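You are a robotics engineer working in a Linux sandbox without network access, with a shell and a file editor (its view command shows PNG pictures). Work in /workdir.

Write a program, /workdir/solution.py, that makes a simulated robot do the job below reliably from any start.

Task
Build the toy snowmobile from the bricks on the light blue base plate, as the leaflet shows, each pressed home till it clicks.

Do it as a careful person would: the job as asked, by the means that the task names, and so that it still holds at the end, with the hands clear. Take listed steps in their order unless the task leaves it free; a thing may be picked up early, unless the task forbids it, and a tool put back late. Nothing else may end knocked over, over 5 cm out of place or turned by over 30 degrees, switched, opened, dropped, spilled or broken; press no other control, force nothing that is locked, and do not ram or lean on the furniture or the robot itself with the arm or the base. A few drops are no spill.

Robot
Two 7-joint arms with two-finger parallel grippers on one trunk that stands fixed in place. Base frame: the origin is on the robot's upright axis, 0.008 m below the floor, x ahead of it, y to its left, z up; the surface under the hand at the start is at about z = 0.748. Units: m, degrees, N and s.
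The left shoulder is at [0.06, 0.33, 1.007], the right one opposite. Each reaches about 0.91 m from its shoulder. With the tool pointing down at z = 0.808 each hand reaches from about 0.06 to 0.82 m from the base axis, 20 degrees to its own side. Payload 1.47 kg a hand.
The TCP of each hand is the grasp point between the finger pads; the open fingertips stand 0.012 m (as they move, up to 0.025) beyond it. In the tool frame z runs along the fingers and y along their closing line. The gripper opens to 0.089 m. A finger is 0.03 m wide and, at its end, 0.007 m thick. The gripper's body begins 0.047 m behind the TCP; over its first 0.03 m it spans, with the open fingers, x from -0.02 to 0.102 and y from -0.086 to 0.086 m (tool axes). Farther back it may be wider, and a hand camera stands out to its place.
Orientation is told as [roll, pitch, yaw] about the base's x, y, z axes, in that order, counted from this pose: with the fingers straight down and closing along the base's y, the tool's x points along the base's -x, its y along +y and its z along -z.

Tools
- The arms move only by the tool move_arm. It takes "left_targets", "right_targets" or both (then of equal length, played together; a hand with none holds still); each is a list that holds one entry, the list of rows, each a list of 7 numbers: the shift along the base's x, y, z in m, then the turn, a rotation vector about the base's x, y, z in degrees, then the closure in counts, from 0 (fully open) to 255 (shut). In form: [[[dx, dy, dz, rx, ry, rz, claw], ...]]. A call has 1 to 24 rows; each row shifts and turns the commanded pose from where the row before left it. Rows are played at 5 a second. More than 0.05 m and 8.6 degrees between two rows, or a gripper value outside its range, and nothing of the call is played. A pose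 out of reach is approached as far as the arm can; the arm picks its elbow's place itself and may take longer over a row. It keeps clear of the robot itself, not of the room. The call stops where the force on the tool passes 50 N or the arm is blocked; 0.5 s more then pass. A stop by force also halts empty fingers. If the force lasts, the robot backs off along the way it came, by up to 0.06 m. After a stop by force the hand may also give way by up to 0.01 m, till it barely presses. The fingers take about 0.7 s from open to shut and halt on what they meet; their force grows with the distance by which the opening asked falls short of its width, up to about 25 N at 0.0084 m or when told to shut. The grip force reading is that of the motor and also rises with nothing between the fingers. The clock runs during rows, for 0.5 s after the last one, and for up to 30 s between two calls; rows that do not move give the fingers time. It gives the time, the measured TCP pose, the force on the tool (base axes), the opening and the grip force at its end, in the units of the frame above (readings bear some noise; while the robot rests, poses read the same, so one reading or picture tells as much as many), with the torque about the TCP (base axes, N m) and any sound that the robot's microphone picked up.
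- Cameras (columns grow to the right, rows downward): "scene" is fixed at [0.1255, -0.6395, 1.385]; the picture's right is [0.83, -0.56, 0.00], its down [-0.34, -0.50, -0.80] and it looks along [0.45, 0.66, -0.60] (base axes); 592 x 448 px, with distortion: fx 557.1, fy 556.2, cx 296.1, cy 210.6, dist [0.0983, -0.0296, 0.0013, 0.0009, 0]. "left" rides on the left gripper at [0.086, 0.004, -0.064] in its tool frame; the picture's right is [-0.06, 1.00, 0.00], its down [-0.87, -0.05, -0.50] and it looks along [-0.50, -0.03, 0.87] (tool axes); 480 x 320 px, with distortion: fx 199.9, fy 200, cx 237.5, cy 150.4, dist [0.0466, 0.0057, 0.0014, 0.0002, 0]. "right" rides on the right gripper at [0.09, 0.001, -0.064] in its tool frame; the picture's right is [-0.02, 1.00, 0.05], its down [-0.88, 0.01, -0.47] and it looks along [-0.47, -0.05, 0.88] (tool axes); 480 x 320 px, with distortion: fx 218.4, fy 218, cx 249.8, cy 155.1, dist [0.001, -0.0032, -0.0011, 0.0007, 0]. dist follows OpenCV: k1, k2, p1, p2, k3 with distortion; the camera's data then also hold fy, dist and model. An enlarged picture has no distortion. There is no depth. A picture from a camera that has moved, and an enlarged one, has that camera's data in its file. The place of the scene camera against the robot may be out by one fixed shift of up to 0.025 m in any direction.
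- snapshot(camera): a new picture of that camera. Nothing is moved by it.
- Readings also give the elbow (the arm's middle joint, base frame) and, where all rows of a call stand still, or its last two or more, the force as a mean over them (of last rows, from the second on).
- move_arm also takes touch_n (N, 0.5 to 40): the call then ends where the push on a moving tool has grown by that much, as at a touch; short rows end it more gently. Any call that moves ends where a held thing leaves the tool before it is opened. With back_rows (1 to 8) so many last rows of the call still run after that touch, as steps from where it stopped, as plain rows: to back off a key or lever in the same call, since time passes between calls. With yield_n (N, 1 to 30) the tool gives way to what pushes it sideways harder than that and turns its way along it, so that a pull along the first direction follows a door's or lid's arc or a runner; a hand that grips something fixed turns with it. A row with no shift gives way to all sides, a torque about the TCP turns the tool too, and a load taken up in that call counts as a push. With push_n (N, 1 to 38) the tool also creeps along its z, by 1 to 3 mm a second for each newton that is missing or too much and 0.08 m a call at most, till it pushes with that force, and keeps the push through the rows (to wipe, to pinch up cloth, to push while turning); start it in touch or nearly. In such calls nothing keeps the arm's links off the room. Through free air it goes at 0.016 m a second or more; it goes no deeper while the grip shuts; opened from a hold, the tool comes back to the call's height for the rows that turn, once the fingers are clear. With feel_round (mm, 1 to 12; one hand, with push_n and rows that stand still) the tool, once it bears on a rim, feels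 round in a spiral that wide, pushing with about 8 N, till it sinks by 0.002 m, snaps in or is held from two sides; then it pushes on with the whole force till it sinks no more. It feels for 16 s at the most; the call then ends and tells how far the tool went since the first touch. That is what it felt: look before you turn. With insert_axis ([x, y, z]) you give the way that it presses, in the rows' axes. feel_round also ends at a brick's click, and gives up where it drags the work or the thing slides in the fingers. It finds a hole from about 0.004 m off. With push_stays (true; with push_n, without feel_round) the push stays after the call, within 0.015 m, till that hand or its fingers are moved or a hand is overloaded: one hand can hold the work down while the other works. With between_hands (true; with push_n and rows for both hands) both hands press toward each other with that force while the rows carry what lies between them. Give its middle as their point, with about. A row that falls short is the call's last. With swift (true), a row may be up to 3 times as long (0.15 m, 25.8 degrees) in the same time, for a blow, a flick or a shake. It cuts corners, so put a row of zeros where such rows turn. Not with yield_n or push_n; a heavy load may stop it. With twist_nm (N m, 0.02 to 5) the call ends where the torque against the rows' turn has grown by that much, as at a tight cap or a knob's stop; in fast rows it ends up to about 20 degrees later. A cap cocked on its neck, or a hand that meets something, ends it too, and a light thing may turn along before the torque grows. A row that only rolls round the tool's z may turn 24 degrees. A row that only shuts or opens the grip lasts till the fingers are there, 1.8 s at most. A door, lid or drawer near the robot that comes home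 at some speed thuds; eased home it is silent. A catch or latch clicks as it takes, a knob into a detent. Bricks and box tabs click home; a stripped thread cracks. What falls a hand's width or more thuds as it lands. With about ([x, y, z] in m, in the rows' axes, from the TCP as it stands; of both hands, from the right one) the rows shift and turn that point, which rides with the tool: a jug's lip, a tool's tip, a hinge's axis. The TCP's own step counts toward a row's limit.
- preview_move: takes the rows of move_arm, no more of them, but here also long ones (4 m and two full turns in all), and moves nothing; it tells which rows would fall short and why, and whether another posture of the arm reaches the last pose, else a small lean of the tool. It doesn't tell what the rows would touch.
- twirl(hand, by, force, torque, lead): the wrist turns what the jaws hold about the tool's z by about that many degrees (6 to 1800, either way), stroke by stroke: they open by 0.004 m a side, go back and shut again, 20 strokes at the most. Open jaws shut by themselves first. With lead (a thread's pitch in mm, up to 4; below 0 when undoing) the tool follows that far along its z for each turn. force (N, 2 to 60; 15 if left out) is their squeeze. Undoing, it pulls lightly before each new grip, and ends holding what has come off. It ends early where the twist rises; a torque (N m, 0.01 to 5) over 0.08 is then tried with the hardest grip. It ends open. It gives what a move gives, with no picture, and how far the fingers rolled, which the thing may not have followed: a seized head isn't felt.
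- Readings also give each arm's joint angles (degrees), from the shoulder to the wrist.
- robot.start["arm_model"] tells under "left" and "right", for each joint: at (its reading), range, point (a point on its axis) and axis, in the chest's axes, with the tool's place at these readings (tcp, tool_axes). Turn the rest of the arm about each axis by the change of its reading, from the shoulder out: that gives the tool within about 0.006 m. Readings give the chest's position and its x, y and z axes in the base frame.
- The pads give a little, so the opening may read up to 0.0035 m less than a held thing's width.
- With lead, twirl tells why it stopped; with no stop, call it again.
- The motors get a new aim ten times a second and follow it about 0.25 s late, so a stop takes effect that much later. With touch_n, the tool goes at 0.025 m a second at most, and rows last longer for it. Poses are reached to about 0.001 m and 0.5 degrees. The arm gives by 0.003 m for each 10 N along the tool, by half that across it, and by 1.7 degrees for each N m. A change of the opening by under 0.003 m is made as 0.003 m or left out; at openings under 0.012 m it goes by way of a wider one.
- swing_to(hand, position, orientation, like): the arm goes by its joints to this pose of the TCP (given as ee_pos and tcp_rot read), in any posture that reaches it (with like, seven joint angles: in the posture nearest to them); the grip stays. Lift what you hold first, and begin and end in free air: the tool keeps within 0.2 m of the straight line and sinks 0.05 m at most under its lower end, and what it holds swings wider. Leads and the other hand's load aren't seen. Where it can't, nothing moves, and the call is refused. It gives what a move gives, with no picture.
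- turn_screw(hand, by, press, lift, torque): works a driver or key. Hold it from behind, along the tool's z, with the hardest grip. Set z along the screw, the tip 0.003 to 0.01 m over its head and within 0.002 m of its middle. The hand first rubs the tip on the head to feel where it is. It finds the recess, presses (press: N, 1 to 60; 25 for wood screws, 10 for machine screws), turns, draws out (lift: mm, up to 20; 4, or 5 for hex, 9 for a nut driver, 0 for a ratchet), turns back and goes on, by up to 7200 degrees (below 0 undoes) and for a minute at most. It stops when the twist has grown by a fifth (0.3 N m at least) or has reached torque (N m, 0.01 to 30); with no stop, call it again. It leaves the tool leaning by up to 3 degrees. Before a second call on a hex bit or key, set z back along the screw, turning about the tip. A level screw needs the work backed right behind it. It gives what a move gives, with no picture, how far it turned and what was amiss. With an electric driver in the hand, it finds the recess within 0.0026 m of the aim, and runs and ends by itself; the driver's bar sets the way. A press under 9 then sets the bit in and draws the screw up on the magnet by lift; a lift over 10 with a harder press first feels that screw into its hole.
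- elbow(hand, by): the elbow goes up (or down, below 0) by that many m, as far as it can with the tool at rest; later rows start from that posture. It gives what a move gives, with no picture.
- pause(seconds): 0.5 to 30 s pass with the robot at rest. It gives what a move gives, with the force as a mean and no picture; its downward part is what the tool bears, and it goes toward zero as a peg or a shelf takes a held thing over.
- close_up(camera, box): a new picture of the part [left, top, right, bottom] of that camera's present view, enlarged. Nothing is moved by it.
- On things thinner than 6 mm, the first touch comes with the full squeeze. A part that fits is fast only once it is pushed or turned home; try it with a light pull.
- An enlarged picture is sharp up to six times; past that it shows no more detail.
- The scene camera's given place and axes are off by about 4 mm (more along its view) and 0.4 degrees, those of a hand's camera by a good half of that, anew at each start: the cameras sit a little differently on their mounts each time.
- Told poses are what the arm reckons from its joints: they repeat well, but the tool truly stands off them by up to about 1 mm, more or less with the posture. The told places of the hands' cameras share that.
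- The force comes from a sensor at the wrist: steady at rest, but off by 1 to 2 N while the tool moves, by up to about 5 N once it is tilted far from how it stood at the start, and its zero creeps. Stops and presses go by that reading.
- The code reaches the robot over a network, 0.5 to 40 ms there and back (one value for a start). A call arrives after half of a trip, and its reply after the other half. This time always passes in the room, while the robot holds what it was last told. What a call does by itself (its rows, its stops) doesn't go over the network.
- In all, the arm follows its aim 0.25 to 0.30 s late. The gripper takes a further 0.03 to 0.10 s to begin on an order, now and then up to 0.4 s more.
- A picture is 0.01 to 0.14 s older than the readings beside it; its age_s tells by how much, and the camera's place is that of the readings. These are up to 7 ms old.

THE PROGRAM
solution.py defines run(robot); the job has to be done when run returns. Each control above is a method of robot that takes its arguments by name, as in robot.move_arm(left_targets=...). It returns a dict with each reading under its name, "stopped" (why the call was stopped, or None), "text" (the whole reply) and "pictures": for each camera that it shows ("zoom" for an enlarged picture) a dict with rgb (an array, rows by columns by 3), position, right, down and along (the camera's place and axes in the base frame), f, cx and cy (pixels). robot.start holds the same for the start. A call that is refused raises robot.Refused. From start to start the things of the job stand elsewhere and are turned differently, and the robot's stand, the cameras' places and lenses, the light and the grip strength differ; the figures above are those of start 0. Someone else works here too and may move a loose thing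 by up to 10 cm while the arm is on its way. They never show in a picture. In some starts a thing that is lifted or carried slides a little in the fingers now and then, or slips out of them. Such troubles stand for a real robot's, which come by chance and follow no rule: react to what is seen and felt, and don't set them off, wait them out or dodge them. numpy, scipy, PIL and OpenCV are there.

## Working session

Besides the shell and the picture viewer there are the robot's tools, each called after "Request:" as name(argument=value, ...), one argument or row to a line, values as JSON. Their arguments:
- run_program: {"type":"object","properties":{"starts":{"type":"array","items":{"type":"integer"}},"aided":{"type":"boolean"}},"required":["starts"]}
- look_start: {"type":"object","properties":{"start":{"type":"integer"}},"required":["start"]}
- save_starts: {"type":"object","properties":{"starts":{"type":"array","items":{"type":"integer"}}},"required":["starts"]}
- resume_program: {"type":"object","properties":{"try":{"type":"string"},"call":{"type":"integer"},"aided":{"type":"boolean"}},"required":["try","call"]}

Start 0 reads:
t: 0.0
left_ee_pos: [0.3845, 0.2576, 1.0637]
left_tcp_rot: [0.0, 0.1, 0.0]
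left_contact_force: [0.0, 0.0, 0.0]
left_moment: [0.0, 0.0, 0.0]
left_grip_width: 0.0887
left_finger_force: 0.1
left_joint angles: [67.7, -40.1, -38.9, 126.5, -23.9, 87.1, -142.6]
left_elbow: [0.0311, 0.4881, 1.2568]
right_ee_pos: [0.4459, -0.1237, 1.0448]
right_tcp_rot: [0.0, 0.0, 0.0]
right_contact_force: [0.0, 0.0, 0.0]
right_moment: [0.0, 0.0, 0.0]
right_grip_width: 0.0887
right_finger_force: 0.2
right_joint angles: [43.0, -8.4, -13.8, 113.0, -2.1, 75.1, -150.1]
right_elbow: [0.074, -0.3341, 1.3039]
chest position: [0.0001, 0.0001, 1.007]
chest axes: [[1.0, -0.0003, 0.0], [0.0003, 1.0, 0.0], [0.0, 0.0, 1.0]]
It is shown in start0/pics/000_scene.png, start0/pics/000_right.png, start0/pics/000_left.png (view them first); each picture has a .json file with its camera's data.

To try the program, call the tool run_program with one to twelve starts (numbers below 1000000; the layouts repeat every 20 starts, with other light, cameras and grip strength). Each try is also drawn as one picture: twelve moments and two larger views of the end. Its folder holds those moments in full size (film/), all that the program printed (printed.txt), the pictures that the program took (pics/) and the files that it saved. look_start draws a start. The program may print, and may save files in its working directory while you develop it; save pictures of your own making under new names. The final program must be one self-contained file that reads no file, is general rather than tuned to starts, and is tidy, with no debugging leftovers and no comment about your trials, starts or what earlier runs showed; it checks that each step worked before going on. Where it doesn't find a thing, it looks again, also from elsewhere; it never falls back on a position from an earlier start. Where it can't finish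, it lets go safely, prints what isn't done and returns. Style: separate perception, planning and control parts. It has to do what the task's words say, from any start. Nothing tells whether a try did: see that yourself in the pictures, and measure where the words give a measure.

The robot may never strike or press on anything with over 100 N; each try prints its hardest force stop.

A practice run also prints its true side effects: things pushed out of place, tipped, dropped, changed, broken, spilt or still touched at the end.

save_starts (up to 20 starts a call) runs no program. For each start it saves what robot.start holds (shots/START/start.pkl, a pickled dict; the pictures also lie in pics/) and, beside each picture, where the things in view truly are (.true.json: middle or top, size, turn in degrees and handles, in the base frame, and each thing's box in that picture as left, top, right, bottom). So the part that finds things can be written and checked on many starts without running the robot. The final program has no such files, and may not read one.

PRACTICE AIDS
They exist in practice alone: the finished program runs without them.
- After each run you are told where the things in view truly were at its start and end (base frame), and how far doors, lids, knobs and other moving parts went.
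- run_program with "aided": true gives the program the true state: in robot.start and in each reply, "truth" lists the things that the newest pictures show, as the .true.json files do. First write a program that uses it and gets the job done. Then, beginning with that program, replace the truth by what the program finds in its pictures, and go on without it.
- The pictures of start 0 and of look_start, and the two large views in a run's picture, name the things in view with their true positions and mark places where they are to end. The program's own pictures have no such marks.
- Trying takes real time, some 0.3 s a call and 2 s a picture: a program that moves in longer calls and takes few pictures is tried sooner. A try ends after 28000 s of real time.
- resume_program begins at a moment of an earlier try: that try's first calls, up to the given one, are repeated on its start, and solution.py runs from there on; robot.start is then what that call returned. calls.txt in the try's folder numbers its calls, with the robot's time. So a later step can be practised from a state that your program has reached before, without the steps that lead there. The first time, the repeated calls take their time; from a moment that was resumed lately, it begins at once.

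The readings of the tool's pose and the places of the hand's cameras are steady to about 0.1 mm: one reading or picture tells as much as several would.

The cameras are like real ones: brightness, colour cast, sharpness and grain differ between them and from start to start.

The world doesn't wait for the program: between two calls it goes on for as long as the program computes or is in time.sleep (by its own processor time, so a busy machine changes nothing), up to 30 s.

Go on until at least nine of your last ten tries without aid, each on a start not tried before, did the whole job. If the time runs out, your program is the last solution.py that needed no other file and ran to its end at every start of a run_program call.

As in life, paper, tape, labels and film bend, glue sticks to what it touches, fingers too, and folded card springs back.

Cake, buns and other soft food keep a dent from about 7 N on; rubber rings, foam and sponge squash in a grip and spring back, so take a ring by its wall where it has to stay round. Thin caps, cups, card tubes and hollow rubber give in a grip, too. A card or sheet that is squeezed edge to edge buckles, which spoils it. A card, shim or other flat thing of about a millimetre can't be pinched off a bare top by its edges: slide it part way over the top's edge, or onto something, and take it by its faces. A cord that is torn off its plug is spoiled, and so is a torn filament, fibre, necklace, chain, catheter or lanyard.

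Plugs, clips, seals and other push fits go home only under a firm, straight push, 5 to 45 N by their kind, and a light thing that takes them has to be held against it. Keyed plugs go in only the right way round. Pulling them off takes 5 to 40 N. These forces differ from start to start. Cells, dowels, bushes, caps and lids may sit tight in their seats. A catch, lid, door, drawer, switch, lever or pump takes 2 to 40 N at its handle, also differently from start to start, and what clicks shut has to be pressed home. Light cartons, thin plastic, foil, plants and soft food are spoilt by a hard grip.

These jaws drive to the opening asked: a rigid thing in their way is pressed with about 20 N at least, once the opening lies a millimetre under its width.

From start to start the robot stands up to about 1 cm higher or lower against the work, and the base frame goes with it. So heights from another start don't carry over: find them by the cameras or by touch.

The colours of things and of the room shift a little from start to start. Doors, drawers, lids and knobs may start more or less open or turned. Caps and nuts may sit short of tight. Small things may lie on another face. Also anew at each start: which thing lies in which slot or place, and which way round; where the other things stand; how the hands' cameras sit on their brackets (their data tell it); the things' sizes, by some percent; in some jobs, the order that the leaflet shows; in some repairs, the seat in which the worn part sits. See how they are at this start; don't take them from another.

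```bash
cd /workdir && ls -laR . | head -50 && cat start0/pics/*.json; nproc; free -g; python3 -V
```

```text
.:
total 16
drwxr-xr-x  4 agent agent 4096 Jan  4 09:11 .
drwxr-xr-x 22 root  root  4096 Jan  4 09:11 ..
drwxr-xr-x  2 agent agent 4096 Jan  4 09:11 pics
drwxr-xr-x  3 agent agent 4096 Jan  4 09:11 start0

./pics:
total 8
drwxr-xr-x 2 agent agent 4096 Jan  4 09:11 .
drwxr-xr-x 4 agent agent 4096 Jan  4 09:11 ..

./start0:
total 12
drwxr-xr-x 3 agent agent 4096 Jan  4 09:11 .
drwxr-xr-x 4 agent agent 4096 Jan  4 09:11 ..
drwxr-xr-x 2 agent agent 4096 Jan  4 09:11 pics

./start0/pics:
total 972
drwxr-xr-x 2 agent agent   4096 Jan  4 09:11 .
drwxr-xr-x 3 agent agent   4096 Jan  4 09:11 ..
-rw-r--r-- 1 agent agent    275 Jan  1  1970 000_left.json
-rw-r--r-- 1 agent agent 279072 Jan  1  1970 000_left.png
-rw-r--r-- 1 agent agent    278 Jan  1  1970 000_right.json
-rw-r--r-- 1 agent agent 250011 Jan  1  1970 000_right.png
-rw-r--r-- 1 agent agent    272 Jan  1  1970 000_scene.json
-rw-r--r-- 1 agent agent 437519 Jan  1  1970 000_scene.png
{"position": [0.297, 0.2626, 1.1273], "right": [0.062, 0.9981, -0.0001], "down": [0.8667, -0.0538, 0.4958], "along": [0.4949, -0.0309, -0.8684], "f": 199.9, "cx": 237.5, "cy": 150.4, "fy": 200.0, "dist": [0.0466, 0.0057, 0.0014, 0.0002, 0], "model": "radial", "age_s": 0.029}{"position": [0.3553, -0.1235, 1.1084], "right": [0.0136, 0.9987, -0.0492], "down": [0.8802, 0.0114, 0.4745], "along": [0.4745, -0.0498, -0.8788], "f": 218.4, "cx": 249.8, "cy": 155.1, "fy": 218.0, "dist": [0.001, -0.0032, -0.0011, 0.0007, 0], "model": "radial", "age_s": 0.016}{"position": [0.1255, -0.6395, 1.385], "right": [0.8251, -0.565, 0.0], "down": [-0.3417, -0.499, -0.7964], "along": [0.45, 0.6571, -0.6047], "f": 557.1, "cx": 296.1, "cy": 210.6, "fy": 556.2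, "dist": [0.0983, -0.0296, 0.0013, 0.0009, 0], "model": "radial", "age_s": 0.021}2
               total        used        free      shared  buff/cache   available
Mem:               3           0           3           0           0           3
Swap:              0           0           0
Python 3.13.15
```

View /workdir/start0/pics/000_scene.png

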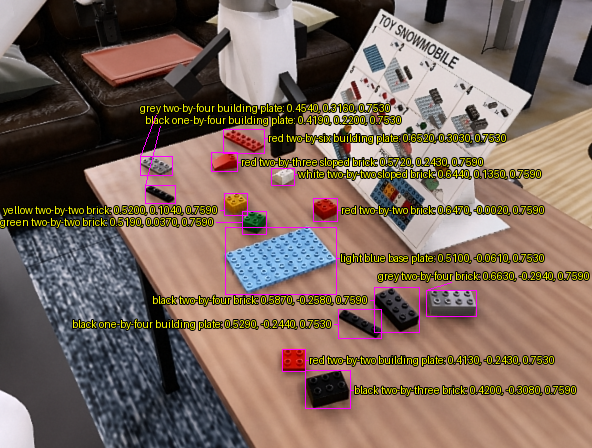

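View /workdir/start0/pics/000_right.png

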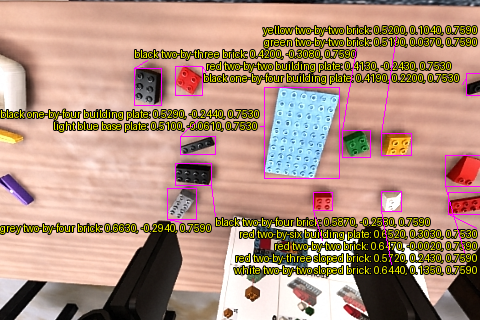

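View /workdir/start0/pics/000_left.png

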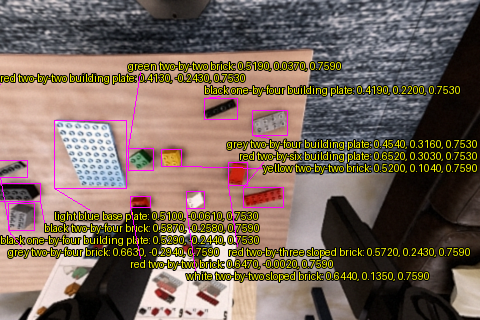

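Request:
save_starts(
  starts=[0,1,2,3,4,5,6,7,8,9,10,11,12,13,14,15,16,17,18,19],
)

```text
shots/0: start.pkl, pics/000_scene.true.json, pics/000_right.true.json, pics/000_left.true.json
shots/1: start.pkl, pics/000_scene.true.json, pics/000_right.true.json, pics/000_left.true.json
shots/2: start.pkl, pics/000_scene.true.json, pics/000_right.true.json, pics/000_left.true.json
shots/3: start.pkl, pics/000_scene.true.json, pics/000_right.true.json, pics/000_left.true.json
shots/4: start.pkl, pics/000_scene.true.json, pics/000_right.true.json, pics/000_left.true.json
shots/5: start.pkl, pics/000_scene.true.json, pics/000_right.true.json, pics/000_left.true.json
shots/6: start.pkl, pics/000_scene.true.json, pics/000_right.true.json, pics/000_left.true.json
shots/7: start.pkl, pics/000_scene.true.json, pics/000_right.true.json, pics/000_left.true.json
shots/8: start.pkl, pics/000_scene.true.json, pics/000_right.true.json, pics/000_left.true.json
shots/9: start.pkl, pics/000_scene.true.json, pics/000_right.true.json, pics/000_left.true.json
shots/10: start.pkl, pics/000_scene.true.json, pics/000_right.true.json, pics/000_left.true.json
shots/11: start.pkl, pics/000_scene.true.json, pics/000_right.true.json, pics/000_left.true.json
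shots/12: start.pkl, pics/000_scene.true.json, pics/000_right.true.json, pics/000_left.true.json
shots/13: start.pkl, pics/000_scene.true.json, pics/000_right.true.json, pics/000_left.true.json
shots/14: start.pkl, pics/000_scene.true.json, pics/000_right.true.json, pics/000_left.true.json
shots/15: start.pkl, pics/000_scene.true.json, pics/000_right.true.json, pics/000_left.true.json
shots/16: start.pkl, pics/000_scene.true.json, pics/000_right.true.json, pics/000_left.true.json
shots/17: start.pkl, pics/000_scene.true.json, pics/000_right.true.json, pics/000_left.true.json
shots/18: start.pkl, pics/000_scene.true.json, pics/000_right.true.json, pics/000_left.true.json
shots/19: start.pkl, pics/000_scene.true.json, pics/000_right.true.json, pics/000_left.true.json
```

```bash
cd /workdir; python3 -c "
import numpy, scipy, cv2, PIL
print(numpy.__version__, scipy.__version__, cv2.__version__, PIL.__version__)"; pip list 2>/dev/null; which gcc g++ clang
```

```text
2.3.5 1.16.1 4.12.0 12.3.0which: no gcc in (/usr/local/sbin:/usr/local/bin:/usr/sbin:/usr/bin:/sbin:/bin)
which: no g++ in (/usr/local/sbin:/usr/local/bin:/usr/sbin:/usr/bin:/sbin:/bin)
which: no clang in (/usr/local/sbin:/usr/local/bin:/usr/sbin:/usr/bin:/sbin:/bin)
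```

```bash
cd /workdir && python3 -c "
import json,pickle
for i in range(20):
    d=json.load(open(f'shots/{i}/pics/000_scene.true.json'))
    s=pickle.load(open(f'shots/{i}/start.pkl','rb'))
    print('---',i, [k for k in d], s['left_ee_pos'], s['right_ee_pos'], s['chest position'], s['pictures']['scene']['position'])
    for t in d['things']: print('  ',t['name'],t['centre'],t['size'],t['yaw'],t['tilt'],t['foot_top_z'], [k for k in t if k not in ('name','centre','size','yaw','tilt','foot_top_z','box')])
" | head -400
python3 -c "
from PIL import Image
for k in range(0,20,6):
    W=Image.new('RGB',(592*3,448*2))
    for j,i in enumerate(range(k,min(k+6,20))):
        W.paste(Image.open(f'/workdir/shots/{i}/pics/000_scene.png'),((j%3)*592,(j//3)*448))
    W.save(f'/workdir/pics/scenes{k}.png')
"
```

```text
--- 0 ['time_s', 'things'] [0.3845, 0.2576, 1.0637] [0.4459, -0.1237, 1.0448] [0.0001, 0.0001, 1.007] [ 0.1255 -0.6395  1.385 ]
   light blue base plate [0.51, -0.061, 0.753] [0.16, 0.096, 0.011] 173.0 0 [0.748, 0.758] []
   black one-by-four building plate [0.419, 0.22, 0.753] [0.064, 0.016, 0.011] 109.0 0 [0.748, 0.758] []
   black one-by-four building plate [0.529, -0.244, 0.753] [0.064, 0.016, 0.011] 109.0 0 [0.748, 0.758] []
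   grey two-by-four building plate [0.454, 0.316, 0.753] [0.064, 0.032, 0.011] 106.0 0 [0.748, 0.758] []
   black two-by-four brick [0.587, -0.258, 0.759] [0.064, 0.032, 0.023] 84.0 0 [0.748, 0.771] []
   grey two-by-four brick [0.663, -0.294, 0.759] [0.064, 0.032, 0.023] -34.0 0 [0.748, 0.771] []
   red two-by-six building plate [0.652, 0.303, 0.753] [0.096, 0.032, 0.011] 104.0 0 [0.748, 0.758] []
   red two-by-two building plate [0.413, -0.243, 0.753] [0.032, 0.032, 0.011] 55.0 0 [0.748, 0.758] []
   black two-by-three brick [0.42, -0.308, 0.759] [0.048, 0.032, 0.023] 162.0 0 [0.748, 0.771] []
   red two-by-two brick [0.647, -0.002, 0.759] [0.032, 0.032, 0.023] 92.0 0 [0.748, 0.771] []
   red two-by-three sloped brick [0.572, 0.243, 0.759] [0.048, 0.032, 0.023] 163.0 0 [0.748, 0.771] []
   white two-by-two sloped brick [0.644, 0.135, 0.759] [0.032, 0.032, 0.023] 100.0 0 [0.748, 0.771] []
   green two-by-two brick [0.519, 0.037, 0.759] [0.032, 0.032, 0.023] 118.0 0 [0.748, 0.771] []
   yellow two-by-two brick [0.52, 0.104, 0.759] [0.032, 0.032, 0.023] -88.0 0 [0.748, 0.771] []
--- 1 ['time_s', 'things'] [0.4254, 0.1829, 1.0173] [0.4301, -0.1714, 1.0129] [0.0001, -0.0001, 1.007] [0.0424 0.725  1.0433]
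   light blue base plate [0.546, -0.01, 0.737] [0.16, 0.096, 0.011] -40.0 0 [0.732, 0.742] []
   black one-by-four building plate [0.425, 0.362, 0.737] [0.064, 0.016, 0.011] 68.0 0 [0.732, 0.742] []
   black one-by-four building plate [0.378, 0.153, 0.737] [0.064, 0.016, 0.011] -64.0 0 [0.732, 0.742] []
   grey two-by-four building plate [0.531, -0.239, 0.737] [0.064, 0.032, 0.011] 73.0 0 [0.732, 0.742] []
   black two-by-four brick [0.456, -0.115, 0.744] [0.064, 0.032, 0.023] 115.0 0 [0.732, 0.755] []
   grey two-by-four brick [0.604, 0.222, 0.744] [0.064, 0.032, 0.023] -78.0 0 [0.732, 0.755] []
   red two-by-six building plate [0.667, 0.339, 0.737] [0.096, 0.032, 0.011] -100.0 0 [0.732, 0.742] []
   red two-by-two building plate [0.484, -0.206, 0.737] [0.032, 0.032, 0.011] 105.0 0 [0.732, 0.742] []
   black two-by-three brick [0.38, -0.189, 0.744] [0.048, 0.032, 0.023] -75.0 0 [0.732, 0.755] []
   red two-by-two brick [0.555, 0.152, 0.744] [0.032, 0.032, 0.023] 66.0 0 [0.732, 0.755] []
   red two-by-three sloped brick [0.534, 0.224, 0.744] [0.048, 0.032, 0.023] 67.0 0 [0.732, 0.755] []
   white two-by-two sloped brick [0.532, 0.345, 0.744] [0.032, 0.032, 0.023] 89.0 0 [0.732, 0.755] []
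   green two-by-two brick [0.509, -0.347, 0.744] [0.032, 0.032, 0.023] 83.0 0 [0.732, 0.755] []
   yellow two-by-two brick [0.402, 0.259, 0.744] [0.032, 0.032, 0.023] -84.0 0 [0.732, 0.755] []
   leaflet [0.796, 0.032, 0.865] [0.42, 0.193, 0.265] -82.0 0 [0.732, 0.997] []
--- 2 ['time_s', 'things'] [0.4227, 0.1882, 1.0101] [0.4502, -0.2441, 1.0294] [-0.0003, -0.0001, 1.0071] [0.4476 0.4694 1.5525]
   light blue base plate [0.614, -0.015, 0.742] [0.16, 0.096, 0.011] -42.0 0 [0.736, 0.747] []
   black one-by-four building plate [0.603, 0.313, 0.742] [0.064, 0.016, 0.011] 119.0 0 [0.736, 0.747] []
   black one-by-four building plate [0.514, 0.153, 0.742] [0.064, 0.016, 0.011] -59.0 0 [0.736, 0.747] []
   grey two-by-four building plate [0.66, -0.174, 0.742] [0.064, 0.032, 0.011] 108.0 0 [0.736, 0.747] []
   black two-by-four brick [0.781, -0.216, 0.748] [0.064, 0.032, 0.023] 107.0 0 [0.736, 0.76] []
   grey two-by-four brick [0.495, -0.144, 0.748] [0.064, 0.032, 0.023] 28.0 0 [0.736, 0.76] []
   red two-by-six building plate [0.731, 0.272, 0.742] [0.096, 0.032, 0.011] -98.0 0 [0.736, 0.747] []
   red two-by-two building plate [0.52, -0.225, 0.742] [0.032, 0.032, 0.011] 99.0 0 [0.736, 0.747] []
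   black two-by-three brick [0.618, 0.198, 0.748] [0.048, 0.032, 0.023] -74.0 0 [0.736, 0.76] []
   red two-by-two brick [0.664, 0.145, 0.748] [0.032, 0.032, 0.023] 96.0 0 [0.736, 0.76] []
   red two-by-three sloped brick [0.753, 0.116, 0.748] [0.048, 0.032, 0.023] -89.0 0 [0.736, 0.76] []
   white two-by-two sloped brick [0.474, 0.13, 0.748] [0.032, 0.032, 0.023] 88.0 0 [0.736, 0.76] []
   green two-by-two brick [0.569, -0.295, 0.748] [0.032, 0.032, 0.023] 119.0 0 [0.736, 0.76] []
   yellow two-by-two brick [0.492, 0.26, 0.748] [0.032, 0.032, 0.023] -75.0 0 [0.736, 0.76] []
   white peg tub [0.553, -0.506, 0.755] [0.112, 0.098, 0.038] -111.0 0 [0.736, 0.774] []
--- 3 ['time_s', 'things'] [0.4323, 0.1649, 1.0567] [0.4638, -0.1727, 1.0606] [-0.0001, -0.0, 1.007] [ 0.5387 -0.5243  1.5403]
   light blue base plate [0.616, 0.009, 0.738] [0.16, 0.096, 0.011] -50.0 0 [0.732, 0.743] []
   black one-by-four building plate [0.492, 0.299, 0.738] [0.064, 0.016, 0.011] 74.0 0 [0.732, 0.743] []
   black one-by-four building plate [0.574, 0.239, 0.738] [0.064, 0.016, 0.011] -93.0 0 [0.732, 0.743] []
   grey two-by-four building plate [0.682, 0.369, 0.738] [0.064, 0.032, 0.011] -54.0 0 [0.732, 0.743] []
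   black two-by-four brick [0.624, -0.285, 0.744] [0.064, 0.032, 0.023] 63.0 0 [0.732, 0.756] []
   grey two-by-four brick [0.536, 0.177, 0.744] [0.064, 0.032, 0.023] 169.0 0 [0.732, 0.756] []
   red two-by-six building plate [0.692, -0.143, 0.738] [0.096, 0.032, 0.011] 77.0 0 [0.732, 0.743] []
   red two-by-two building plate [0.592, -0.181, 0.738] [0.032, 0.032, 0.011] 132.0 0 [0.732, 0.743] []
   black two-by-three brick [0.77, 0.255, 0.744] [0.048, 0.032, 0.023] -72.0 0 [0.732, 0.756] []
   red two-by-two brick [0.634, 0.129, 0.744] [0.032, 0.032, 0.023] 71.0 0 [0.732, 0.756] []
   red two-by-three sloped brick [0.487, 0.099, 0.744] [0.048, 0.032, 0.023] -171.0 0 [0.732, 0.756] []
   white two-by-two sloped brick [0.718, 0.184, 0.744] [0.032, 0.032, 0.023] 107.0 0 [0.732, 0.756] []
   green two-by-two brick [0.75, -0.271, 0.744] [0.032, 0.032, 0.023] 106.0 0 [0.732, 0.756] []
   yellow two-by-two brick [0.477, -0.235, 0.744] [0.032, 0.032, 0.023] -51.0 0 [0.732, 0.756] []
--- 4 ['time_s', 'things'] [0.3949, 0.3177, 1.065] [0.3803, -0.0941, 1.0805] [-0.0, -0.0002, 1.0072] [ 0.2043 -0.5985  1.4431]
   light blue base plate [0.633, 0.037, 0.745] [0.16, 0.096, 0.011] -72.0 0 [0.74, 0.751] []
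   black one-by-four building plate [0.643, 0.386, 0.745] [0.064, 0.016, 0.011] -99.0 0 [0.74, 0.751] []
   black one-by-four building plate [0.476, 0.28, 0.745] [0.064, 0.016, 0.011] -98.0 0 [0.74, 0.751] []
   grey two-by-four building plate [0.423, 0.346, 0.745] [0.064, 0.032, 0.011] 110.0 0 [0.74, 0.751] []
   black two-by-four brick [0.737, 0.277, 0.752] [0.064, 0.032, 0.023] -44.0 0 [0.74, 0.764] []
   grey two-by-four brick [0.703, -0.272, 0.752] [0.064, 0.032, 0.023] -86.0 0 [0.74, 0.764] []
   red two-by-six building plate [0.463, -0.037, 0.745] [0.096, 0.032, 0.011] 115.0 0 [0.74, 0.751] []
   red two-by-two building plate [0.553, -0.22, 0.745] [0.032, 0.032, 0.011] 48.0 0 [0.74, 0.751] []
   black two-by-three brick [0.657, 0.211, 0.752] [0.048, 0.032, 0.023] 17.0 0 [0.74, 0.764] []
   red two-by-two brick [0.778, 0.076, 0.752] [0.032, 0.032, 0.023] 120.0 0 [0.74, 0.764] []
   red two-by-three sloped brick [0.569, 0.232, 0.752] [0.048, 0.032, 0.023] -174.0 0 [0.74, 0.764] []
   white two-by-two sloped brick [0.644, 0.271, 0.752] [0.032, 0.032, 0.023] 78.0 0 [0.74, 0.764] []
   green two-by-two brick [0.421, 0.169, 0.752] [0.032, 0.032, 0.023] 102.0 0 [0.74, 0.764] []
   yellow two-by-two brick [0.448, -0.198, 0.752] [0.032, 0.032, 0.023] -76.0 0 [0.74, 0.764] []
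--- 5 ['time_s', 'things'] [0.4388, 0.1479, 1.0649] [0.4048, -0.2245, 1.0416] [0.0002, -0.0, 1.0069] [0.0648 1.0836 1.9244]
   light blue base plate [0.424, -0.075, 0.749] [0.16, 0.096, 0.011] -129.0 0 [0.743, 0.754] []
   black one-by-four building plate [0.446, 0.235, 0.749] [0.064, 0.016, 0.011] -97.0 0 [0.743, 0.754] []
   black one-by-four building plate [0.3, 0.144, 0.749] [0.064, 0.016, 0.011] -80.0 0 [0.743, 0.754] []
   grey two-by-four building plate [0.37, 0.132, 0.749] [0.064, 0.032, 0.011] 109.0 0 [0.743, 0.754] []
   black two-by-four brick [0.563, -0.371, 0.755] [0.064, 0.032, 0.023] 96.0 0 [0.743, 0.767] []
   grey two-by-four brick [0.614, 0.102, 0.755] [0.064, 0.032, 0.023] 102.0 0 [0.743, 0.767] []
   red two-by-six building plate [0.494, -0.21, 0.749] [0.096, 0.032, 0.011] 84.0 0 [0.743, 0.754] []
   red two-by-two building plate [0.34, -0.253, 0.749] [0.032, 0.032, 0.011] 106.0 0 [0.743, 0.754] []
   black two-by-three brick [0.347, 0.058, 0.755] [0.048, 0.032, 0.023] -159.0 0 [0.743, 0.767] []
   red two-by-two brick [0.497, -0.349, 0.755] [0.032, 0.032, 0.023] 94.0 0 [0.743, 0.767] []
   red two-by-three sloped brick [0.442, 0.078, 0.755] [0.048, 0.032, 0.023] 73.0 0 [0.743, 0.767] []
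   white two-by-two sloped brick [0.7, 0.117, 0.755] [0.032, 0.032, 0.023] 69.0 0 [0.743, 0.767] []
   green two-by-two brick [0.504, 0.145, 0.755] [0.032, 0.032, 0.023] 97.0 0 [0.743, 0.767] []
   yellow two-by-two brick [0.616, -0.068, 0.755] [0.032, 0.032, 0.023] -66.0 0 [0.743, 0.767] []
   leaflet [0.801, -0.163, 0.876] [0.42, 0.193, 0.265] -95.0 0 [0.743, 1.009] []
--- 6 ['time_s', 'things'] [0.4535, 0.2973, 1.0084] [0.443, -0.1333, 1.0482] [-0.0, 0.0001, 1.0072] [ 0.176 -0.929  1.55 ]
   light blue base plate [0.545, 0.053, 0.737] [0.16, 0.096, 0.011] 118.0 0 [0.731, 0.742] []
   black one-by-four building plate [0.481, 0.363, 0.737] [0.064, 0.016, 0.011] 134.0 0 [0.731, 0.742] []
   black one-by-four building plate [0.373, 0.243, 0.737] [0.064, 0.016, 0.011] -48.0 0 [0.731, 0.742] []
   grey two-by-four building plate [0.656, 0.335, 0.737] [0.064, 0.032, 0.011] -116.0 0 [0.731, 0.742] []
   black two-by-four brick [0.643, 0.237, 0.743] [0.064, 0.032, 0.023] -143.0 0 [0.731, 0.755] []
   grey two-by-four brick [0.47, 0.279, 0.743] [0.064, 0.032, 0.023] 123.0 0 [0.731, 0.755] []
   red two-by-six building plate [0.531, -0.116, 0.737] [0.096, 0.032, 0.011] 62.0 0 [0.731, 0.742] []
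   red two-by-two building plate [0.473, -0.066, 0.737] [0.032, 0.032, 0.011] 101.0 0 [0.731, 0.742] []
   black two-by-three brick [0.433, 0.026, 0.743] [0.048, 0.032, 0.023] -130.0 0 [0.731, 0.755] []
   red two-by-two brick [0.327, 0.217, 0.743] [0.032, 0.032, 0.023] 65.0 0 [0.731, 0.755] []
   red two-by-three sloped brick [0.402, -0.262, 0.743] [0.048, 0.032, 0.023] 122.0 0 [0.731, 0.755] []
   white two-by-two sloped brick [0.341, 0.314, 0.743] [0.032, 0.032, 0.023] 91.0 0 [0.731, 0.755] []
   green two-by-two brick [0.542, -0.203, 0.743] [0.032, 0.032, 0.023] 96.0 0 [0.731, 0.755] []
   yellow two-by-two brick [0.647, 0.138, 0.743] [0.032, 0.032, 0.023] -82.0 0 [0.731, 0.755] []
   leaflet [0.831, 0.132, 0.864] [0.42, 0.193, 0.265] -89.0 0 [0.731, 0.997] []
--- 7 ['time_s', 'things'] [0.4111, 0.213, 1.0302] [0.4491, -0.114, 1.0168] [-0.0001, 0.0001, 1.0071] [ 0.3725 -0.6157  1.4454]
   light blue base plate [0.691, -0.023, 0.738] [0.16, 0.096, 0.011] -86.0 0 [0.733, 0.744] []
   black one-by-four building plate [0.685, 0.267, 0.738] [0.064, 0.016, 0.011] -120.0 0 [0.733, 0.744] []
   black one-by-four building plate [0.619, -0.079, 0.738] [0.064, 0.016, 0.011] 84.0 0 [0.733, 0.744] []
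   grey two-by-four building plate [0.63, 0.253, 0.738] [0.064, 0.032, 0.011] 78.0 0 [0.733, 0.744] []
   black two-by-four brick [0.508, -0.024, 0.745] [0.064, 0.032, 0.023] 57.0 0 [0.733, 0.756] []
   grey two-by-four brick [0.745, 0.126, 0.745] [0.064, 0.032, 0.023] 92.0 0 [0.733, 0.756] []
   red two-by-six building plate [0.542, 0.21, 0.738] [0.096, 0.032, 0.011] -82.0 0 [0.733, 0.744] []
   red two-by-two building plate [0.656, -0.197, 0.738] [0.032, 0.032, 0.011] 107.0 0 [0.733, 0.744] []
   black two-by-three brick [0.486, 0.185, 0.745] [0.048, 0.032, 0.023] -68.0 0 [0.733, 0.756] []
   red two-by-two brick [0.595, 0.006, 0.745] [0.032, 0.032, 0.023] 130.0 0 [0.733, 0.756] []
   red two-by-three sloped brick [0.59, 0.111, 0.745] [0.048, 0.032, 0.023] -145.0 0 [0.733, 0.756] []
   white two-by-two sloped brick [0.607, -0.307, 0.745] [0.032, 0.032, 0.023] 89.0 0 [0.733, 0.756] []
   green two-by-two brick [0.72, 0.2, 0.745] [0.032, 0.032, 0.023] 81.0 0 [0.733, 0.756] []
   yellow two-by-two brick [0.686, -0.331, 0.745] [0.032, 0.032, 0.023] -82.0 0 [0.733, 0.756] []
--- 8 ['time_s', 'things'] [0.4346, 0.1595, 1.0177] [0.4711, -0.1341, 1.0149] [0.0001, 0.0, 1.007] [0.1134 0.8793 2.1979]
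   light blue base plate [0.669, -0.198, 0.751] [0.16, 0.096, 0.011] 68.0 0 [0.745, 0.756] []
   black one-by-four building plate [0.541, -0.169, 0.751] [0.064, 0.016, 0.011] -119.0 0 [0.745, 0.756] []
   black one-by-four building plate [0.644, 0.295, 0.751] [0.064, 0.016, 0.011] -60.0 0 [0.745, 0.756] []
   grey two-by-four building plate [0.602, 0.177, 0.751] [0.064, 0.032, 0.011] 62.0 0 [0.745, 0.756] []
   black two-by-four brick [0.497, -0.001, 0.757] [0.064, 0.032, 0.023] -63.0 0 [0.745, 0.769] []
   grey two-by-four brick [0.419, -0.194, 0.757] [0.064, 0.032, 0.023] -90.0 0 [0.745, 0.769] []
   red two-by-six building plate [0.441, 0.135, 0.751] [0.096, 0.032, 0.011] 93.0 0 [0.745, 0.756] []
   red two-by-two building plate [0.473, -0.289, 0.751] [0.032, 0.032, 0.011] 81.0 0 [0.745, 0.756] []
   black two-by-three brick [0.402, -0.341, 0.757] [0.048, 0.032, 0.023] 3.0 0 [0.745, 0.769] []
   red two-by-two brick [0.57, 0.108, 0.757] [0.032, 0.032, 0.023] 69.0 0 [0.745, 0.769] []
   red two-by-three sloped brick [0.633, 0.018, 0.757] [0.048, 0.032, 0.023] -89.0 0 [0.745, 0.769] []
   white two-by-two sloped brick [0.511, 0.116, 0.757] [0.032, 0.032, 0.023] 46.0 0 [0.745, 0.769] []
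   green two-by-two brick [0.808, 0.136, 0.757] [0.032, 0.032, 0.023] 91.0 0 [0.745, 0.769] []
   yellow two-by-two brick [0.798, 0.073, 0.757] [0.032, 0.032, 0.023] -106.0 0 [0.745, 0.769] []
--- 9 ['time_s', 'things'] [0.4975, 0.4, 1.0087] [0.4608, -0.0429, 0.9858] [0.0001, -0.0, 1.0072] [0.5713 0.7439 1.3468]
   light blue base plate [0.669, -0.009, 0.749] [0.16, 0.096, 0.011] 91.0 0 [0.744, 0.754] []
   black one-by-four building plate [0.482, 0.266, 0.749] [0.064, 0.016, 0.011] 129.0 0 [0.744, 0.754] []
   black one-by-four building plate [0.697, -0.243, 0.749] [0.064, 0.016, 0.011] 101.0 0 [0.744, 0.754] []
   grey two-by-four building plate [0.615, 0.327, 0.749] [0.064, 0.032, 0.011] -42.0 0 [0.744, 0.754] []
   black two-by-four brick [0.532, -0.048, 0.755] [0.064, 0.032, 0.023] 78.0 0 [0.744, 0.767] []
   grey two-by-four brick [0.687, 0.235, 0.755] [0.064, 0.032, 0.023] 101.0 0 [0.744, 0.767] []
   red two-by-six building plate [0.551, 0.227, 0.749] [0.096, 0.032, 0.011] -98.0 0 [0.744, 0.754] []
   red two-by-two building plate [0.628, -0.292, 0.749] [0.032, 0.032, 0.011] 130.0 0 [0.744, 0.754] []
   black two-by-three brick [0.721, 0.135, 0.755] [0.048, 0.032, 0.023] -109.0 0 [0.744, 0.767] []
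< truncated lines 150-160 >
... brick [0.688, -0.278, 0.747] [0.064, 0.032, 0.023] 96.0 0 [0.736, 0.759] []
   grey two-by-four brick [0.715, 0.147, 0.747] [0.064, 0.032, 0.023] 114.0 0 [0.736, 0.759] []
   red two-by-six building plate [0.564, 0.186, 0.741] [0.096, 0.032, 0.011] 64.0 0 [0.736, 0.746] []
   red two-by-two building plate [0.473, -0.266, 0.741] [0.032, 0.032, 0.011] 114.0 0 [0.736, 0.746] []
   black two-by-three brick [0.505, 0.297, 0.747] [0.048, 0.032, 0.023] 25.0 0 [0.736, 0.759] []
   red two-by-two brick [0.491, 0.065, 0.747] [0.032, 0.032, 0.023] 83.0 0 [0.736, 0.759] []
   red two-by-three sloped brick [0.785, 0.038, 0.747] [0.048, 0.032, 0.023] -28.0 0 [0.736, 0.759] []
   white two-by-two sloped brick [0.589, 0.113, 0.747] [0.032, 0.032, 0.023] 114.0 0 [0.736, 0.759] []
   green two-by-two brick [0.636, -0.341, 0.747] [0.032, 0.032, 0.023] 97.0 0 [0.736, 0.759] []
   yellow two-by-two brick [0.496, -0.211, 0.747] [0.032, 0.032, 0.023] -120.0 0 [0.736, 0.759] []
--- 11 ['time_s', 'things'] [0.4532, 0.0932, 1.0326] [0.3751, -0.2711, 1.0783] [0.0001, -0.0, 1.0071] [0.5219 0.6337 1.3364]
   light blue base plate [0.578, -0.155, 0.742] [0.16, 0.096, 0.011] -88.0 0 [0.737, 0.747] []
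   black one-by-four building plate [0.427, 0.242, 0.742] [0.064, 0.016, 0.011] 93.0 0 [0.737, 0.747] []
   black one-by-four building plate [0.564, 0.15, 0.742] [0.064, 0.016, 0.011] -118.0 0 [0.737, 0.747] []
   grey two-by-four building plate [0.369, -0.308, 0.742] [0.064, 0.032, 0.011] 93.0 0 [0.737, 0.747] []
   black two-by-four brick [0.428, 0.053, 0.748] [0.064, 0.032, 0.023] -118.0 0 [0.737, 0.76] []
   grey two-by-four brick [0.484, -0.369, 0.748] [0.064, 0.032, 0.023] -96.0 0 [0.737, 0.76] []
   red two-by-six building plate [0.674, 0.177, 0.742] [0.096, 0.032, 0.011] -86.0 0 [0.737, 0.747] []
   red two-by-two building plate [0.523, -0.274, 0.742] [0.032, 0.032, 0.011] 109.0 0 [0.737, 0.747] []
   black two-by-three brick [0.501, -0.457, 0.748] [0.048, 0.032, 0.023] -6.0 0 [0.737, 0.76] []
   red two-by-two brick [0.579, -0.427, 0.748] [0.032, 0.032, 0.023] 94.0 0 [0.737, 0.76] []
   red two-by-three sloped brick [0.625, 0.076, 0.748] [0.048, 0.032, 0.023] 170.0 0 [0.737, 0.76] []
   white two-by-two sloped brick [0.528, 0.009, 0.748] [0.032, 0.032, 0.023] 69.0 0 [0.737, 0.76] []
   green two-by-two brick [0.72, 0.08, 0.748] [0.032, 0.032, 0.023] 89.0 0 [0.737, 0.76] []
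   yellow two-by-two brick [0.453, -0.033, 0.748] [0.032, 0.032, 0.023] -136.0 0 [0.737, 0.76] []
--- 12 ['time_s', 'things'] [0.4446, 0.1273, 1.0454] [0.4201, -0.1948, 1.0319] [0.0001, 0.0002, 1.0071] [ 0.2016 -0.7876  1.3294]
   light blue base plate [0.523, -0.142, 0.754] [0.16, 0.096, 0.011] -18.0 0 [0.749, 0.759] []
   black one-by-four building plate [0.598, 0.194, 0.754] [0.064, 0.016, 0.011] -103.0 0 [0.749, 0.759] []
   black one-by-four building plate [0.401, 0.153, 0.754] [0.064, 0.016, 0.011] 113.0 0 [0.749, 0.759] []
   grey two-by-four building plate [0.459, 0.164, 0.754] [0.064, 0.032, 0.011] -113.0 0 [0.749, 0.759] []
   black two-by-four brick [0.691, -0.203, 0.76] [0.064, 0.032, 0.023] -33.0 0 [0.749, 0.772] []
   grey two-by-four brick [0.676, 0.017, 0.76] [0.064, 0.032, 0.023] 91.0 0 [0.749, 0.772] []
   red two-by-six building plate [0.489, -0.266, 0.754] [0.096, 0.032, 0.011] 73.0 0 [0.749, 0.759] []
   red two-by-two building plate [0.494, -0.364, 0.754] [0.032, 0.032, 0.011] 110.0 0 [0.749, 0.759] []
   black two-by-three brick [0.584, -0.421, 0.76] [0.048, 0.032, 0.023] -71.0 0 [0.749, 0.772] []
   red two-by-two brick [0.511, -0.015, 0.76] [0.032, 0.032, 0.023] 67.0 0 [0.749, 0.772] []
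   red two-by-three sloped brick [0.705, 0.181, 0.76] [0.048, 0.032, 0.023] -110.0 0 [0.749, 0.772] []
   white two-by-two sloped brick [0.302, -0.371, 0.76] [0.032, 0.032, 0.023] 83.0 0 [0.749, 0.772] []
   green two-by-two brick [0.538, 0.206, 0.76] [0.032, 0.032, 0.023] 108.0 0 [0.749, 0.772] []
   yellow two-by-two brick [0.451, 0.052, 0.76] [0.032, 0.032, 0.023] -107.0 0 [0.749, 0.772] []
--- 13 ['time_s', 'things'] [0.4402, 0.1438, 1.0284] [0.4539, -0.2615, 1.0432] [-0.0, -0.0001, 1.0069] [ 0.1051 -0.0359  1.7212]
   light blue base plate [0.602, -0.198, 0.754] [0.16, 0.096, 0.011] -38.0 0 [0.749, 0.759] []
   black one-by-four building plate [0.692, 0.214, 0.754] [0.064, 0.016, 0.011] 99.0 0 [0.749, 0.759] []
   black one-by-four building plate [0.421, 0.129, 0.754] [0.064, 0.016, 0.011] -131.0 0 [0.749, 0.759] []
   grey two-by-four building plate [0.398, -0.112, 0.754] [0.064, 0.032, 0.011] -69.0 0 [0.749, 0.759] []
   black two-by-four brick [0.449, -0.333, 0.76] [0.064, 0.032, 0.023] 50.0 0 [0.749, 0.772] []
   grey two-by-four brick [0.481, 0.14, 0.76] [0.064, 0.032, 0.023] 93.0 0 [0.749, 0.772] []
   red two-by-six building plate [0.374, 0.246, 0.754] [0.096, 0.032, 0.011] 95.0 0 [0.749, 0.759] []
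   red two-by-two building plate [0.33, -0.132, 0.754] [0.032, 0.032, 0.011] 119.0 0 [0.749, 0.759] []
   black two-by-three brick [0.584, 0.101, 0.76] [0.048, 0.032, 0.023] 118.0 0 [0.749, 0.772] []
   red two-by-two brick [0.36, 0.066, 0.76] [0.032, 0.032, 0.023] 80.0 0 [0.749, 0.772] []
   red two-by-three sloped brick [0.561, 0.228, 0.76] [0.048, 0.032, 0.023] -173.0 0 [0.749, 0.772] []
   white two-by-two sloped brick [0.467, -0.086, 0.76] [0.032, 0.032, 0.023] 112.0 0 [0.749, 0.772] []
   green two-by-two brick [0.638, 0.071, 0.76] [0.032, 0.032, 0.023] 83.0 0 [0.749, 0.772] []
   yellow two-by-two brick [0.338, -0.263, 0.76] [0.032, 0.032, 0.023] -85.0 0 [0.749, 0.772] []
   yellow peg [0.461, -0.566, 0.756] [0.084, 0.021, 0.015] -107.0 0 [0.749, 0.764] []
--- 14 ['time_s', 'things'] [0.4357, 0.3093, 1.0286] [0.3838, -0.0781, 1.0708] [0.0, -0.0, 1.0069] [ 0.3365 -0.4936  1.4893]
   light blue base plate [0.559, 0.062, 0.742] [0.16, 0.096, 0.011] 33.0 0 [0.736, 0.747] []
   black one-by-four building plate [0.465, 0.37, 0.742] [0.064, 0.016, 0.011] 73.0 0 [0.736, 0.747] []
   black one-by-four building plate [0.556, 0.191, 0.742] [0.064, 0.016, 0.011] -56.0 0 [0.736, 0.747] []
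   grey two-by-four building plate [0.732, 0.406, 0.742] [0.064, 0.032, 0.011] -75.0 0 [0.736, 0.747] []
   black two-by-four brick [0.764, 0.143, 0.748] [0.064, 0.032, 0.023] -179.0 0 [0.736, 0.76] []
   grey two-by-four brick [0.757, 0.072, 0.748] [0.064, 0.032, 0.023] 6.0 0 [0.736, 0.76] []
   red two-by-six building plate [0.641, -0.174, 0.742] [0.096, 0.032, 0.011] 116.0 0 [0.736, 0.747] []
   red two-by-two building plate [0.513, -0.153, 0.742] [0.032, 0.032, 0.011] 53.0 0 [0.736, 0.747] []
   black two-by-three brick [0.729, 0.282, 0.748] [0.048, 0.032, 0.023] 102.0 0 [0.736, 0.76] []
   red two-by-two brick [0.634, 0.208, 0.748] [0.032, 0.032, 0.023] 75.0 0 [0.736, 0.76] []
   red two-by-three sloped brick [0.738, -0.166, 0.748] [0.048, 0.032, 0.023] -135.0 0 [0.736, 0.76] []
   white two-by-two sloped brick [0.636, -0.274, 0.748] [0.032, 0.032, 0.023] 95.0 0 [0.736, 0.76] []
   green two-by-two brick [0.477, 0.212, 0.748] [0.032, 0.032, 0.023] 113.0 0 [0.736, 0.76] []
   yellow two-by-two brick [0.681, 0.157, 0.748] [0.032, 0.032, 0.023] -45.0 0 [0.736, 0.76] []
--- 15 ['time_s', 'things'] [0.439, 0.1467, 1.0019] [0.4302, -0.1709, 0.9982] [-0.0001, -0.0001, 1.007] [0.315  0.6891 1.4245]
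   light blue base plate [0.563, -0.08, 0.754] [0.16, 0.096, 0.011] 176.0 0 [0.749, 0.759] []
   black one-by-four building plate [0.412, 0.14, 0.754] [0.064, 0.016, 0.011] 116.0 0 [0.749, 0.759] []
   black one-by-four building plate [0.555, 0.28, 0.754] [0.064, 0.016, 0.011] 61.0 0 [0.749, 0.759] []
   grey two-by-four building plate [0.491, 0.349, 0.754] [0.064, 0.032, 0.011] 68.0 0 [0.749, 0.759] []
   black two-by-four brick [0.615, -0.305, 0.76] [0.064, 0.032, 0.023] 86.0 0 [0.749, 0.772] []
   grey two-by-four brick [0.571, 0.133, 0.76] [0.064, 0.032, 0.023] 101.0 0 [0.749, 0.772] []
   red two-by-six building plate [0.688, -0.17, 0.754] [0.096, 0.032, 0.011] 95.0 0 [0.749, 0.759] []
   red two-by-two building plate [0.471, -0.277, 0.754] [0.032, 0.032, 0.011] 134.0 0 [0.749, 0.759] []
   black two-by-three brick [0.45, -0.015, 0.76] [0.048, 0.032, 0.023] 81.0 0 [0.749, 0.772] []
   red two-by-two brick [0.413, -0.191, 0.76] [0.032, 0.032, 0.023] 71.0 0 [0.749, 0.772] []
   red two-by-three sloped brick [0.496, 0.089, 0.76] [0.048, 0.032, 0.023] 81.0 0 [0.749, 0.772] []
   white two-by-two sloped brick [0.497, 0.16, 0.76] [0.032, 0.032, 0.023] 59.0 0 [0.749, 0.772] []
   green two-by-two brick [0.711, 0.027, 0.76] [0.032, 0.032, 0.023] 55.0 0 [0.749, 0.772] []
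   yellow two-by-two brick [0.416, 0.356, 0.76] [0.032, 0.032, 0.023] -106.0 0 [0.749, 0.772] []
--- 16 ['time_s', 'things'] [0.4529, 0.093, 0.9875] [0.3745, -0.2719, 1.0915] [0.0001, -0.0001, 1.0068] [ 0.4027 -0.658   1.5199]
   light blue base plate [0.687, -0.174, 0.748] [0.16, 0.096, 0.011] -151.0 0 [0.742, 0.753] []
   black one-by-four building plate [0.669, 0.186, 0.748] [0.064, 0.016, 0.011] 126.0 0 [0.742, 0.753] []
   black one-by-four building plate [0.691, 0.104, 0.748] [0.064, 0.016, 0.011] 91.0 0 [0.742, 0.753] []
   grey two-by-four building plate [0.59, 0.032, 0.748] [0.064, 0.032, 0.011] 42.0 0 [0.742, 0.753] []
   black two-by-four brick [0.778, -0.042, 0.754] [0.064, 0.032, 0.023] -85.0 0 [0.742, 0.766] []
   grey two-by-four brick [0.467, -0.435, 0.754] [0.064, 0.032, 0.023] 62.0 0 [0.742, 0.766] []
   red two-by-six building plate [0.519, -0.275, 0.748] [0.096, 0.032, 0.011] 55.0 0 [0.742, 0.753] []
   red two-by-two building plate [0.65, -0.323, 0.748] [0.032, 0.032, 0.011] 55.0 0 [0.742, 0.753] []
   black two-by-three brick [0.495, 0.067, 0.754] [0.048, 0.032, 0.023] 118.0 0 [0.742, 0.766] []
   red two-by-two brick [0.654, -0.033, 0.754] [0.032, 0.032, 0.023] 114.0 0 [0.742, 0.766] []
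   red two-by-three sloped brick [0.756, 0.079, 0.754] [0.048, 0.032, 0.023] 88.0 0 [0.742, 0.766] []
   white two-by-two sloped brick [0.498, -0.079, 0.754] [0.032, 0.032, 0.023] 82.0 0 [0.742, 0.766] []
   green two-by-two brick [0.557, -0.068, 0.754] [0.032, 0.032, 0.023] 93.0 0 [0.742, 0.766] []
   yellow two-by-two brick [0.64, -0.392, 0.754] [0.032, 0.032, 0.023] -84.0 0 [0.742, 0.766] []
--- 17 ['time_s', 'things'] [0.467, 0.2584, 1.0129] [0.4281, -0.1754, 1.0113] [0.0001, 0.0002, 1.0071] [-0.0024 -0.6333  1.2225]
   light blue base plate [0.585, -0.083, 0.749] [0.16, 0.096, 0.011] 174.0 0 [0.744, 0.755] []
   black one-by-four building plate [0.425, 0.257, 0.749] [0.064, 0.016, 0.011] 119.0 0 [0.744, 0.755] []
   black one-by-four building plate [0.483, 0.248, 0.749] [0.064, 0.016, 0.011] -84.0 0 [0.744, 0.755] []
   grey two-by-four building plate [0.719, 0.266, 0.749] [0.064, 0.032, 0.011] -127.0 0 [0.744, 0.755] []
   black two-by-four brick [0.631, 0.2, 0.756] [0.064, 0.032, 0.023] -100.0 0 [0.744, 0.767] []
   grey two-by-four brick [0.557, -0.36, 0.756] [0.064, 0.032, 0.023] -79.0 0 [0.744, 0.767] []
   red two-by-six building plate [0.531, -0.246, 0.749] [0.096, 0.032, 0.011] 99.0 0 [0.744, 0.755] []
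   red two-by-two building plate [0.616, -0.196, 0.749] [0.032, 0.032, 0.011] 69.0 0 [0.744, 0.755] []
   black two-by-three brick [0.452, -0.227, 0.756] [0.048, 0.032, 0.023] 73.0 0 [0.744, 0.767] []
   red two-by-two brick [0.568, 0.276, 0.756] [0.032, 0.032, 0.023] 115.0 0 [0.744, 0.767] []
   red two-by-three sloped brick [0.399, -0.351, 0.756] [0.048, 0.032, 0.023] -1.0 0 [0.744, 0.767] []
   white two-by-two sloped brick [0.525, 0.111, 0.756] [0.032, 0.032, 0.023] 51.0 0 [0.744, 0.767] []
   green two-by-two brick [0.402, 0.042, 0.756] [0.032, 0.032, 0.023] 65.0 0 [0.744, 0.767] []
   yellow two-by-two brick [0.573, 0.035, 0.756] [0.032, 0.032, 0.023] -121.0 0 [0.744, 0.767] []
   leaflet [0.813, -0.123, 0.877] [0.42, 0.193, 0.265] -103.0 0 [0.744, 1.009] []
--- 18 ['time_s', 'things'] [0.4072, 0.2201, 1.0612] [0.4482, -0.1148, 1.0583] [-0.0002, -0.0001, 1.0071] [ 0.6084 -0.7613  1.3771]
   light blue base plate [0.686, 0.043, 0.746] [0.16, 0.096, 0.011] -3.0 0 [0.741, 0.751] []
   black one-by-four building plate [0.456, 0.237, 0.746] [0.064, 0.016, 0.011] 132.0 0 [0.741, 0.751] []
   black one-by-four building plate [0.659, 0.358, 0.746] [0.064, 0.016, 0.011] -83.0 0 [0.741, 0.751] []
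   grey two-by-four building plate [0.499, -0.091, 0.746] [0.064, 0.032, 0.011] 82.0 0 [0.741, 0.751] []
   black two-by-four brick [0.491, 0.068, 0.752] [0.064, 0.032, 0.023] -32.0 0 [0.741, 0.764] []
   grey two-by-four brick [0.745, 0.293, 0.752] [0.064, 0.032, 0.023] 103.0 0 [0.741, 0.764] []
   red two-by-six building plate [0.517, 0.221, 0.746] [0.096, 0.032, 0.011] -79.0 0 [0.741, 0.751] []
   red two-by-two building plate [0.513, -0.21, 0.746] [0.032, 0.032, 0.011] 99.0 0 [0.741, 0.751] []
   black two-by-three brick [0.767, 0.373, 0.752] [0.048, 0.032, 0.023] -66.0 0 [0.741, 0.764] []
   red two-by-two brick [0.49, -0.296, 0.752] [0.032, 0.032, 0.023] 84.0 0 [0.741, 0.764] []
   red two-by-three sloped brick [0.671, -0.261, 0.752] [0.048, 0.032, 0.023] 58.0 0 [0.741, 0.764] []
   white two-by-two sloped brick [0.817, 0.206, 0.752] [0.032, 0.032, 0.023] 52.0 0 [0.741, 0.764] []
   green two-by-two brick [0.603, 0.386, 0.752] [0.032, 0.032, 0.023] 108.0 0 [0.741, 0.764] []
   yellow two-by-two brick [0.589, 0.244, 0.752] [0.032, 0.032, 0.023] -104.0 0 [0.741, 0.764] []
--- 19 ['time_s', 'things'] [0.4264, 0.2622, 1.0677] [0.4431, -0.1337, 1.0516] [0.0001, 0.0001, 1.007] [ 0.1507 -0.5757  1.4211]
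   light blue base plate [0.568, -0.039, 0.739] [0.16, 0.096, 0.011] 76.0 0 [0.734, 0.745] []
   black one-by-four building plate [0.531, 0.289, 0.739] [0.064, 0.016, 0.011] 91.0 0 [0.734, 0.745] []
   black one-by-four building plate [0.402, 0.239, 0.739] [0.064, 0.016, 0.011] -109.0 0 [0.734, 0.745] []
   grey two-by-four building plate [0.623, 0.312, 0.739] [0.064, 0.032, 0.011] -86.0 0 [0.734, 0.745] []
   black two-by-four brick [0.488, 0.166, 0.746] [0.064, 0.032, 0.023] 62.0 0 [0.734, 0.758] []
   grey two-by-four brick [0.553, -0.271, 0.746] [0.064, 0.032, 0.023] 51.0 0 [0.734, 0.758] []
   red two-by-six building plate [0.461, -0.133, 0.739] [0.096, 0.032, 0.011] 83.0 0 [0.734, 0.745] []
   red two-by-two building plate [0.31, -0.168, 0.739] [0.032, 0.032, 0.011] 119.0 0 [0.734, 0.745] []
   black two-by-three brick [0.446, 0.055, 0.746] [0.048, 0.032, 0.023] 79.0 0 [0.734, 0.758] []
   red two-by-two brick [0.638, 0.223, 0.746] [0.032, 0.032, 0.023] 127.0 0 [0.734, 0.758] []
   red two-by-three sloped brick [0.552, -0.187, 0.746] [0.048, 0.032, 0.023] -88.0 0 [0.734, 0.758] []
   white two-by-two sloped brick [0.365, -0.338, 0.746] [0.032, 0.032, 0.023] 76.0 0 [0.734, 0.758] []
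   green two-by-two brick [0.34, 0.092, 0.746] [0.032, 0.032, 0.023] 88.0 0 [0.734, 0.758] []
   yellow two-by-two brick [0.63, 0.154, 0.746] [0.032, 0.032, 0.023] -74.0 0 [0.734, 0.758] []
   leaflet [0.83, -0.125, 0.867] [0.42, 0.193, 0.265] -99.0 0 [0.734, 1.0] []
```

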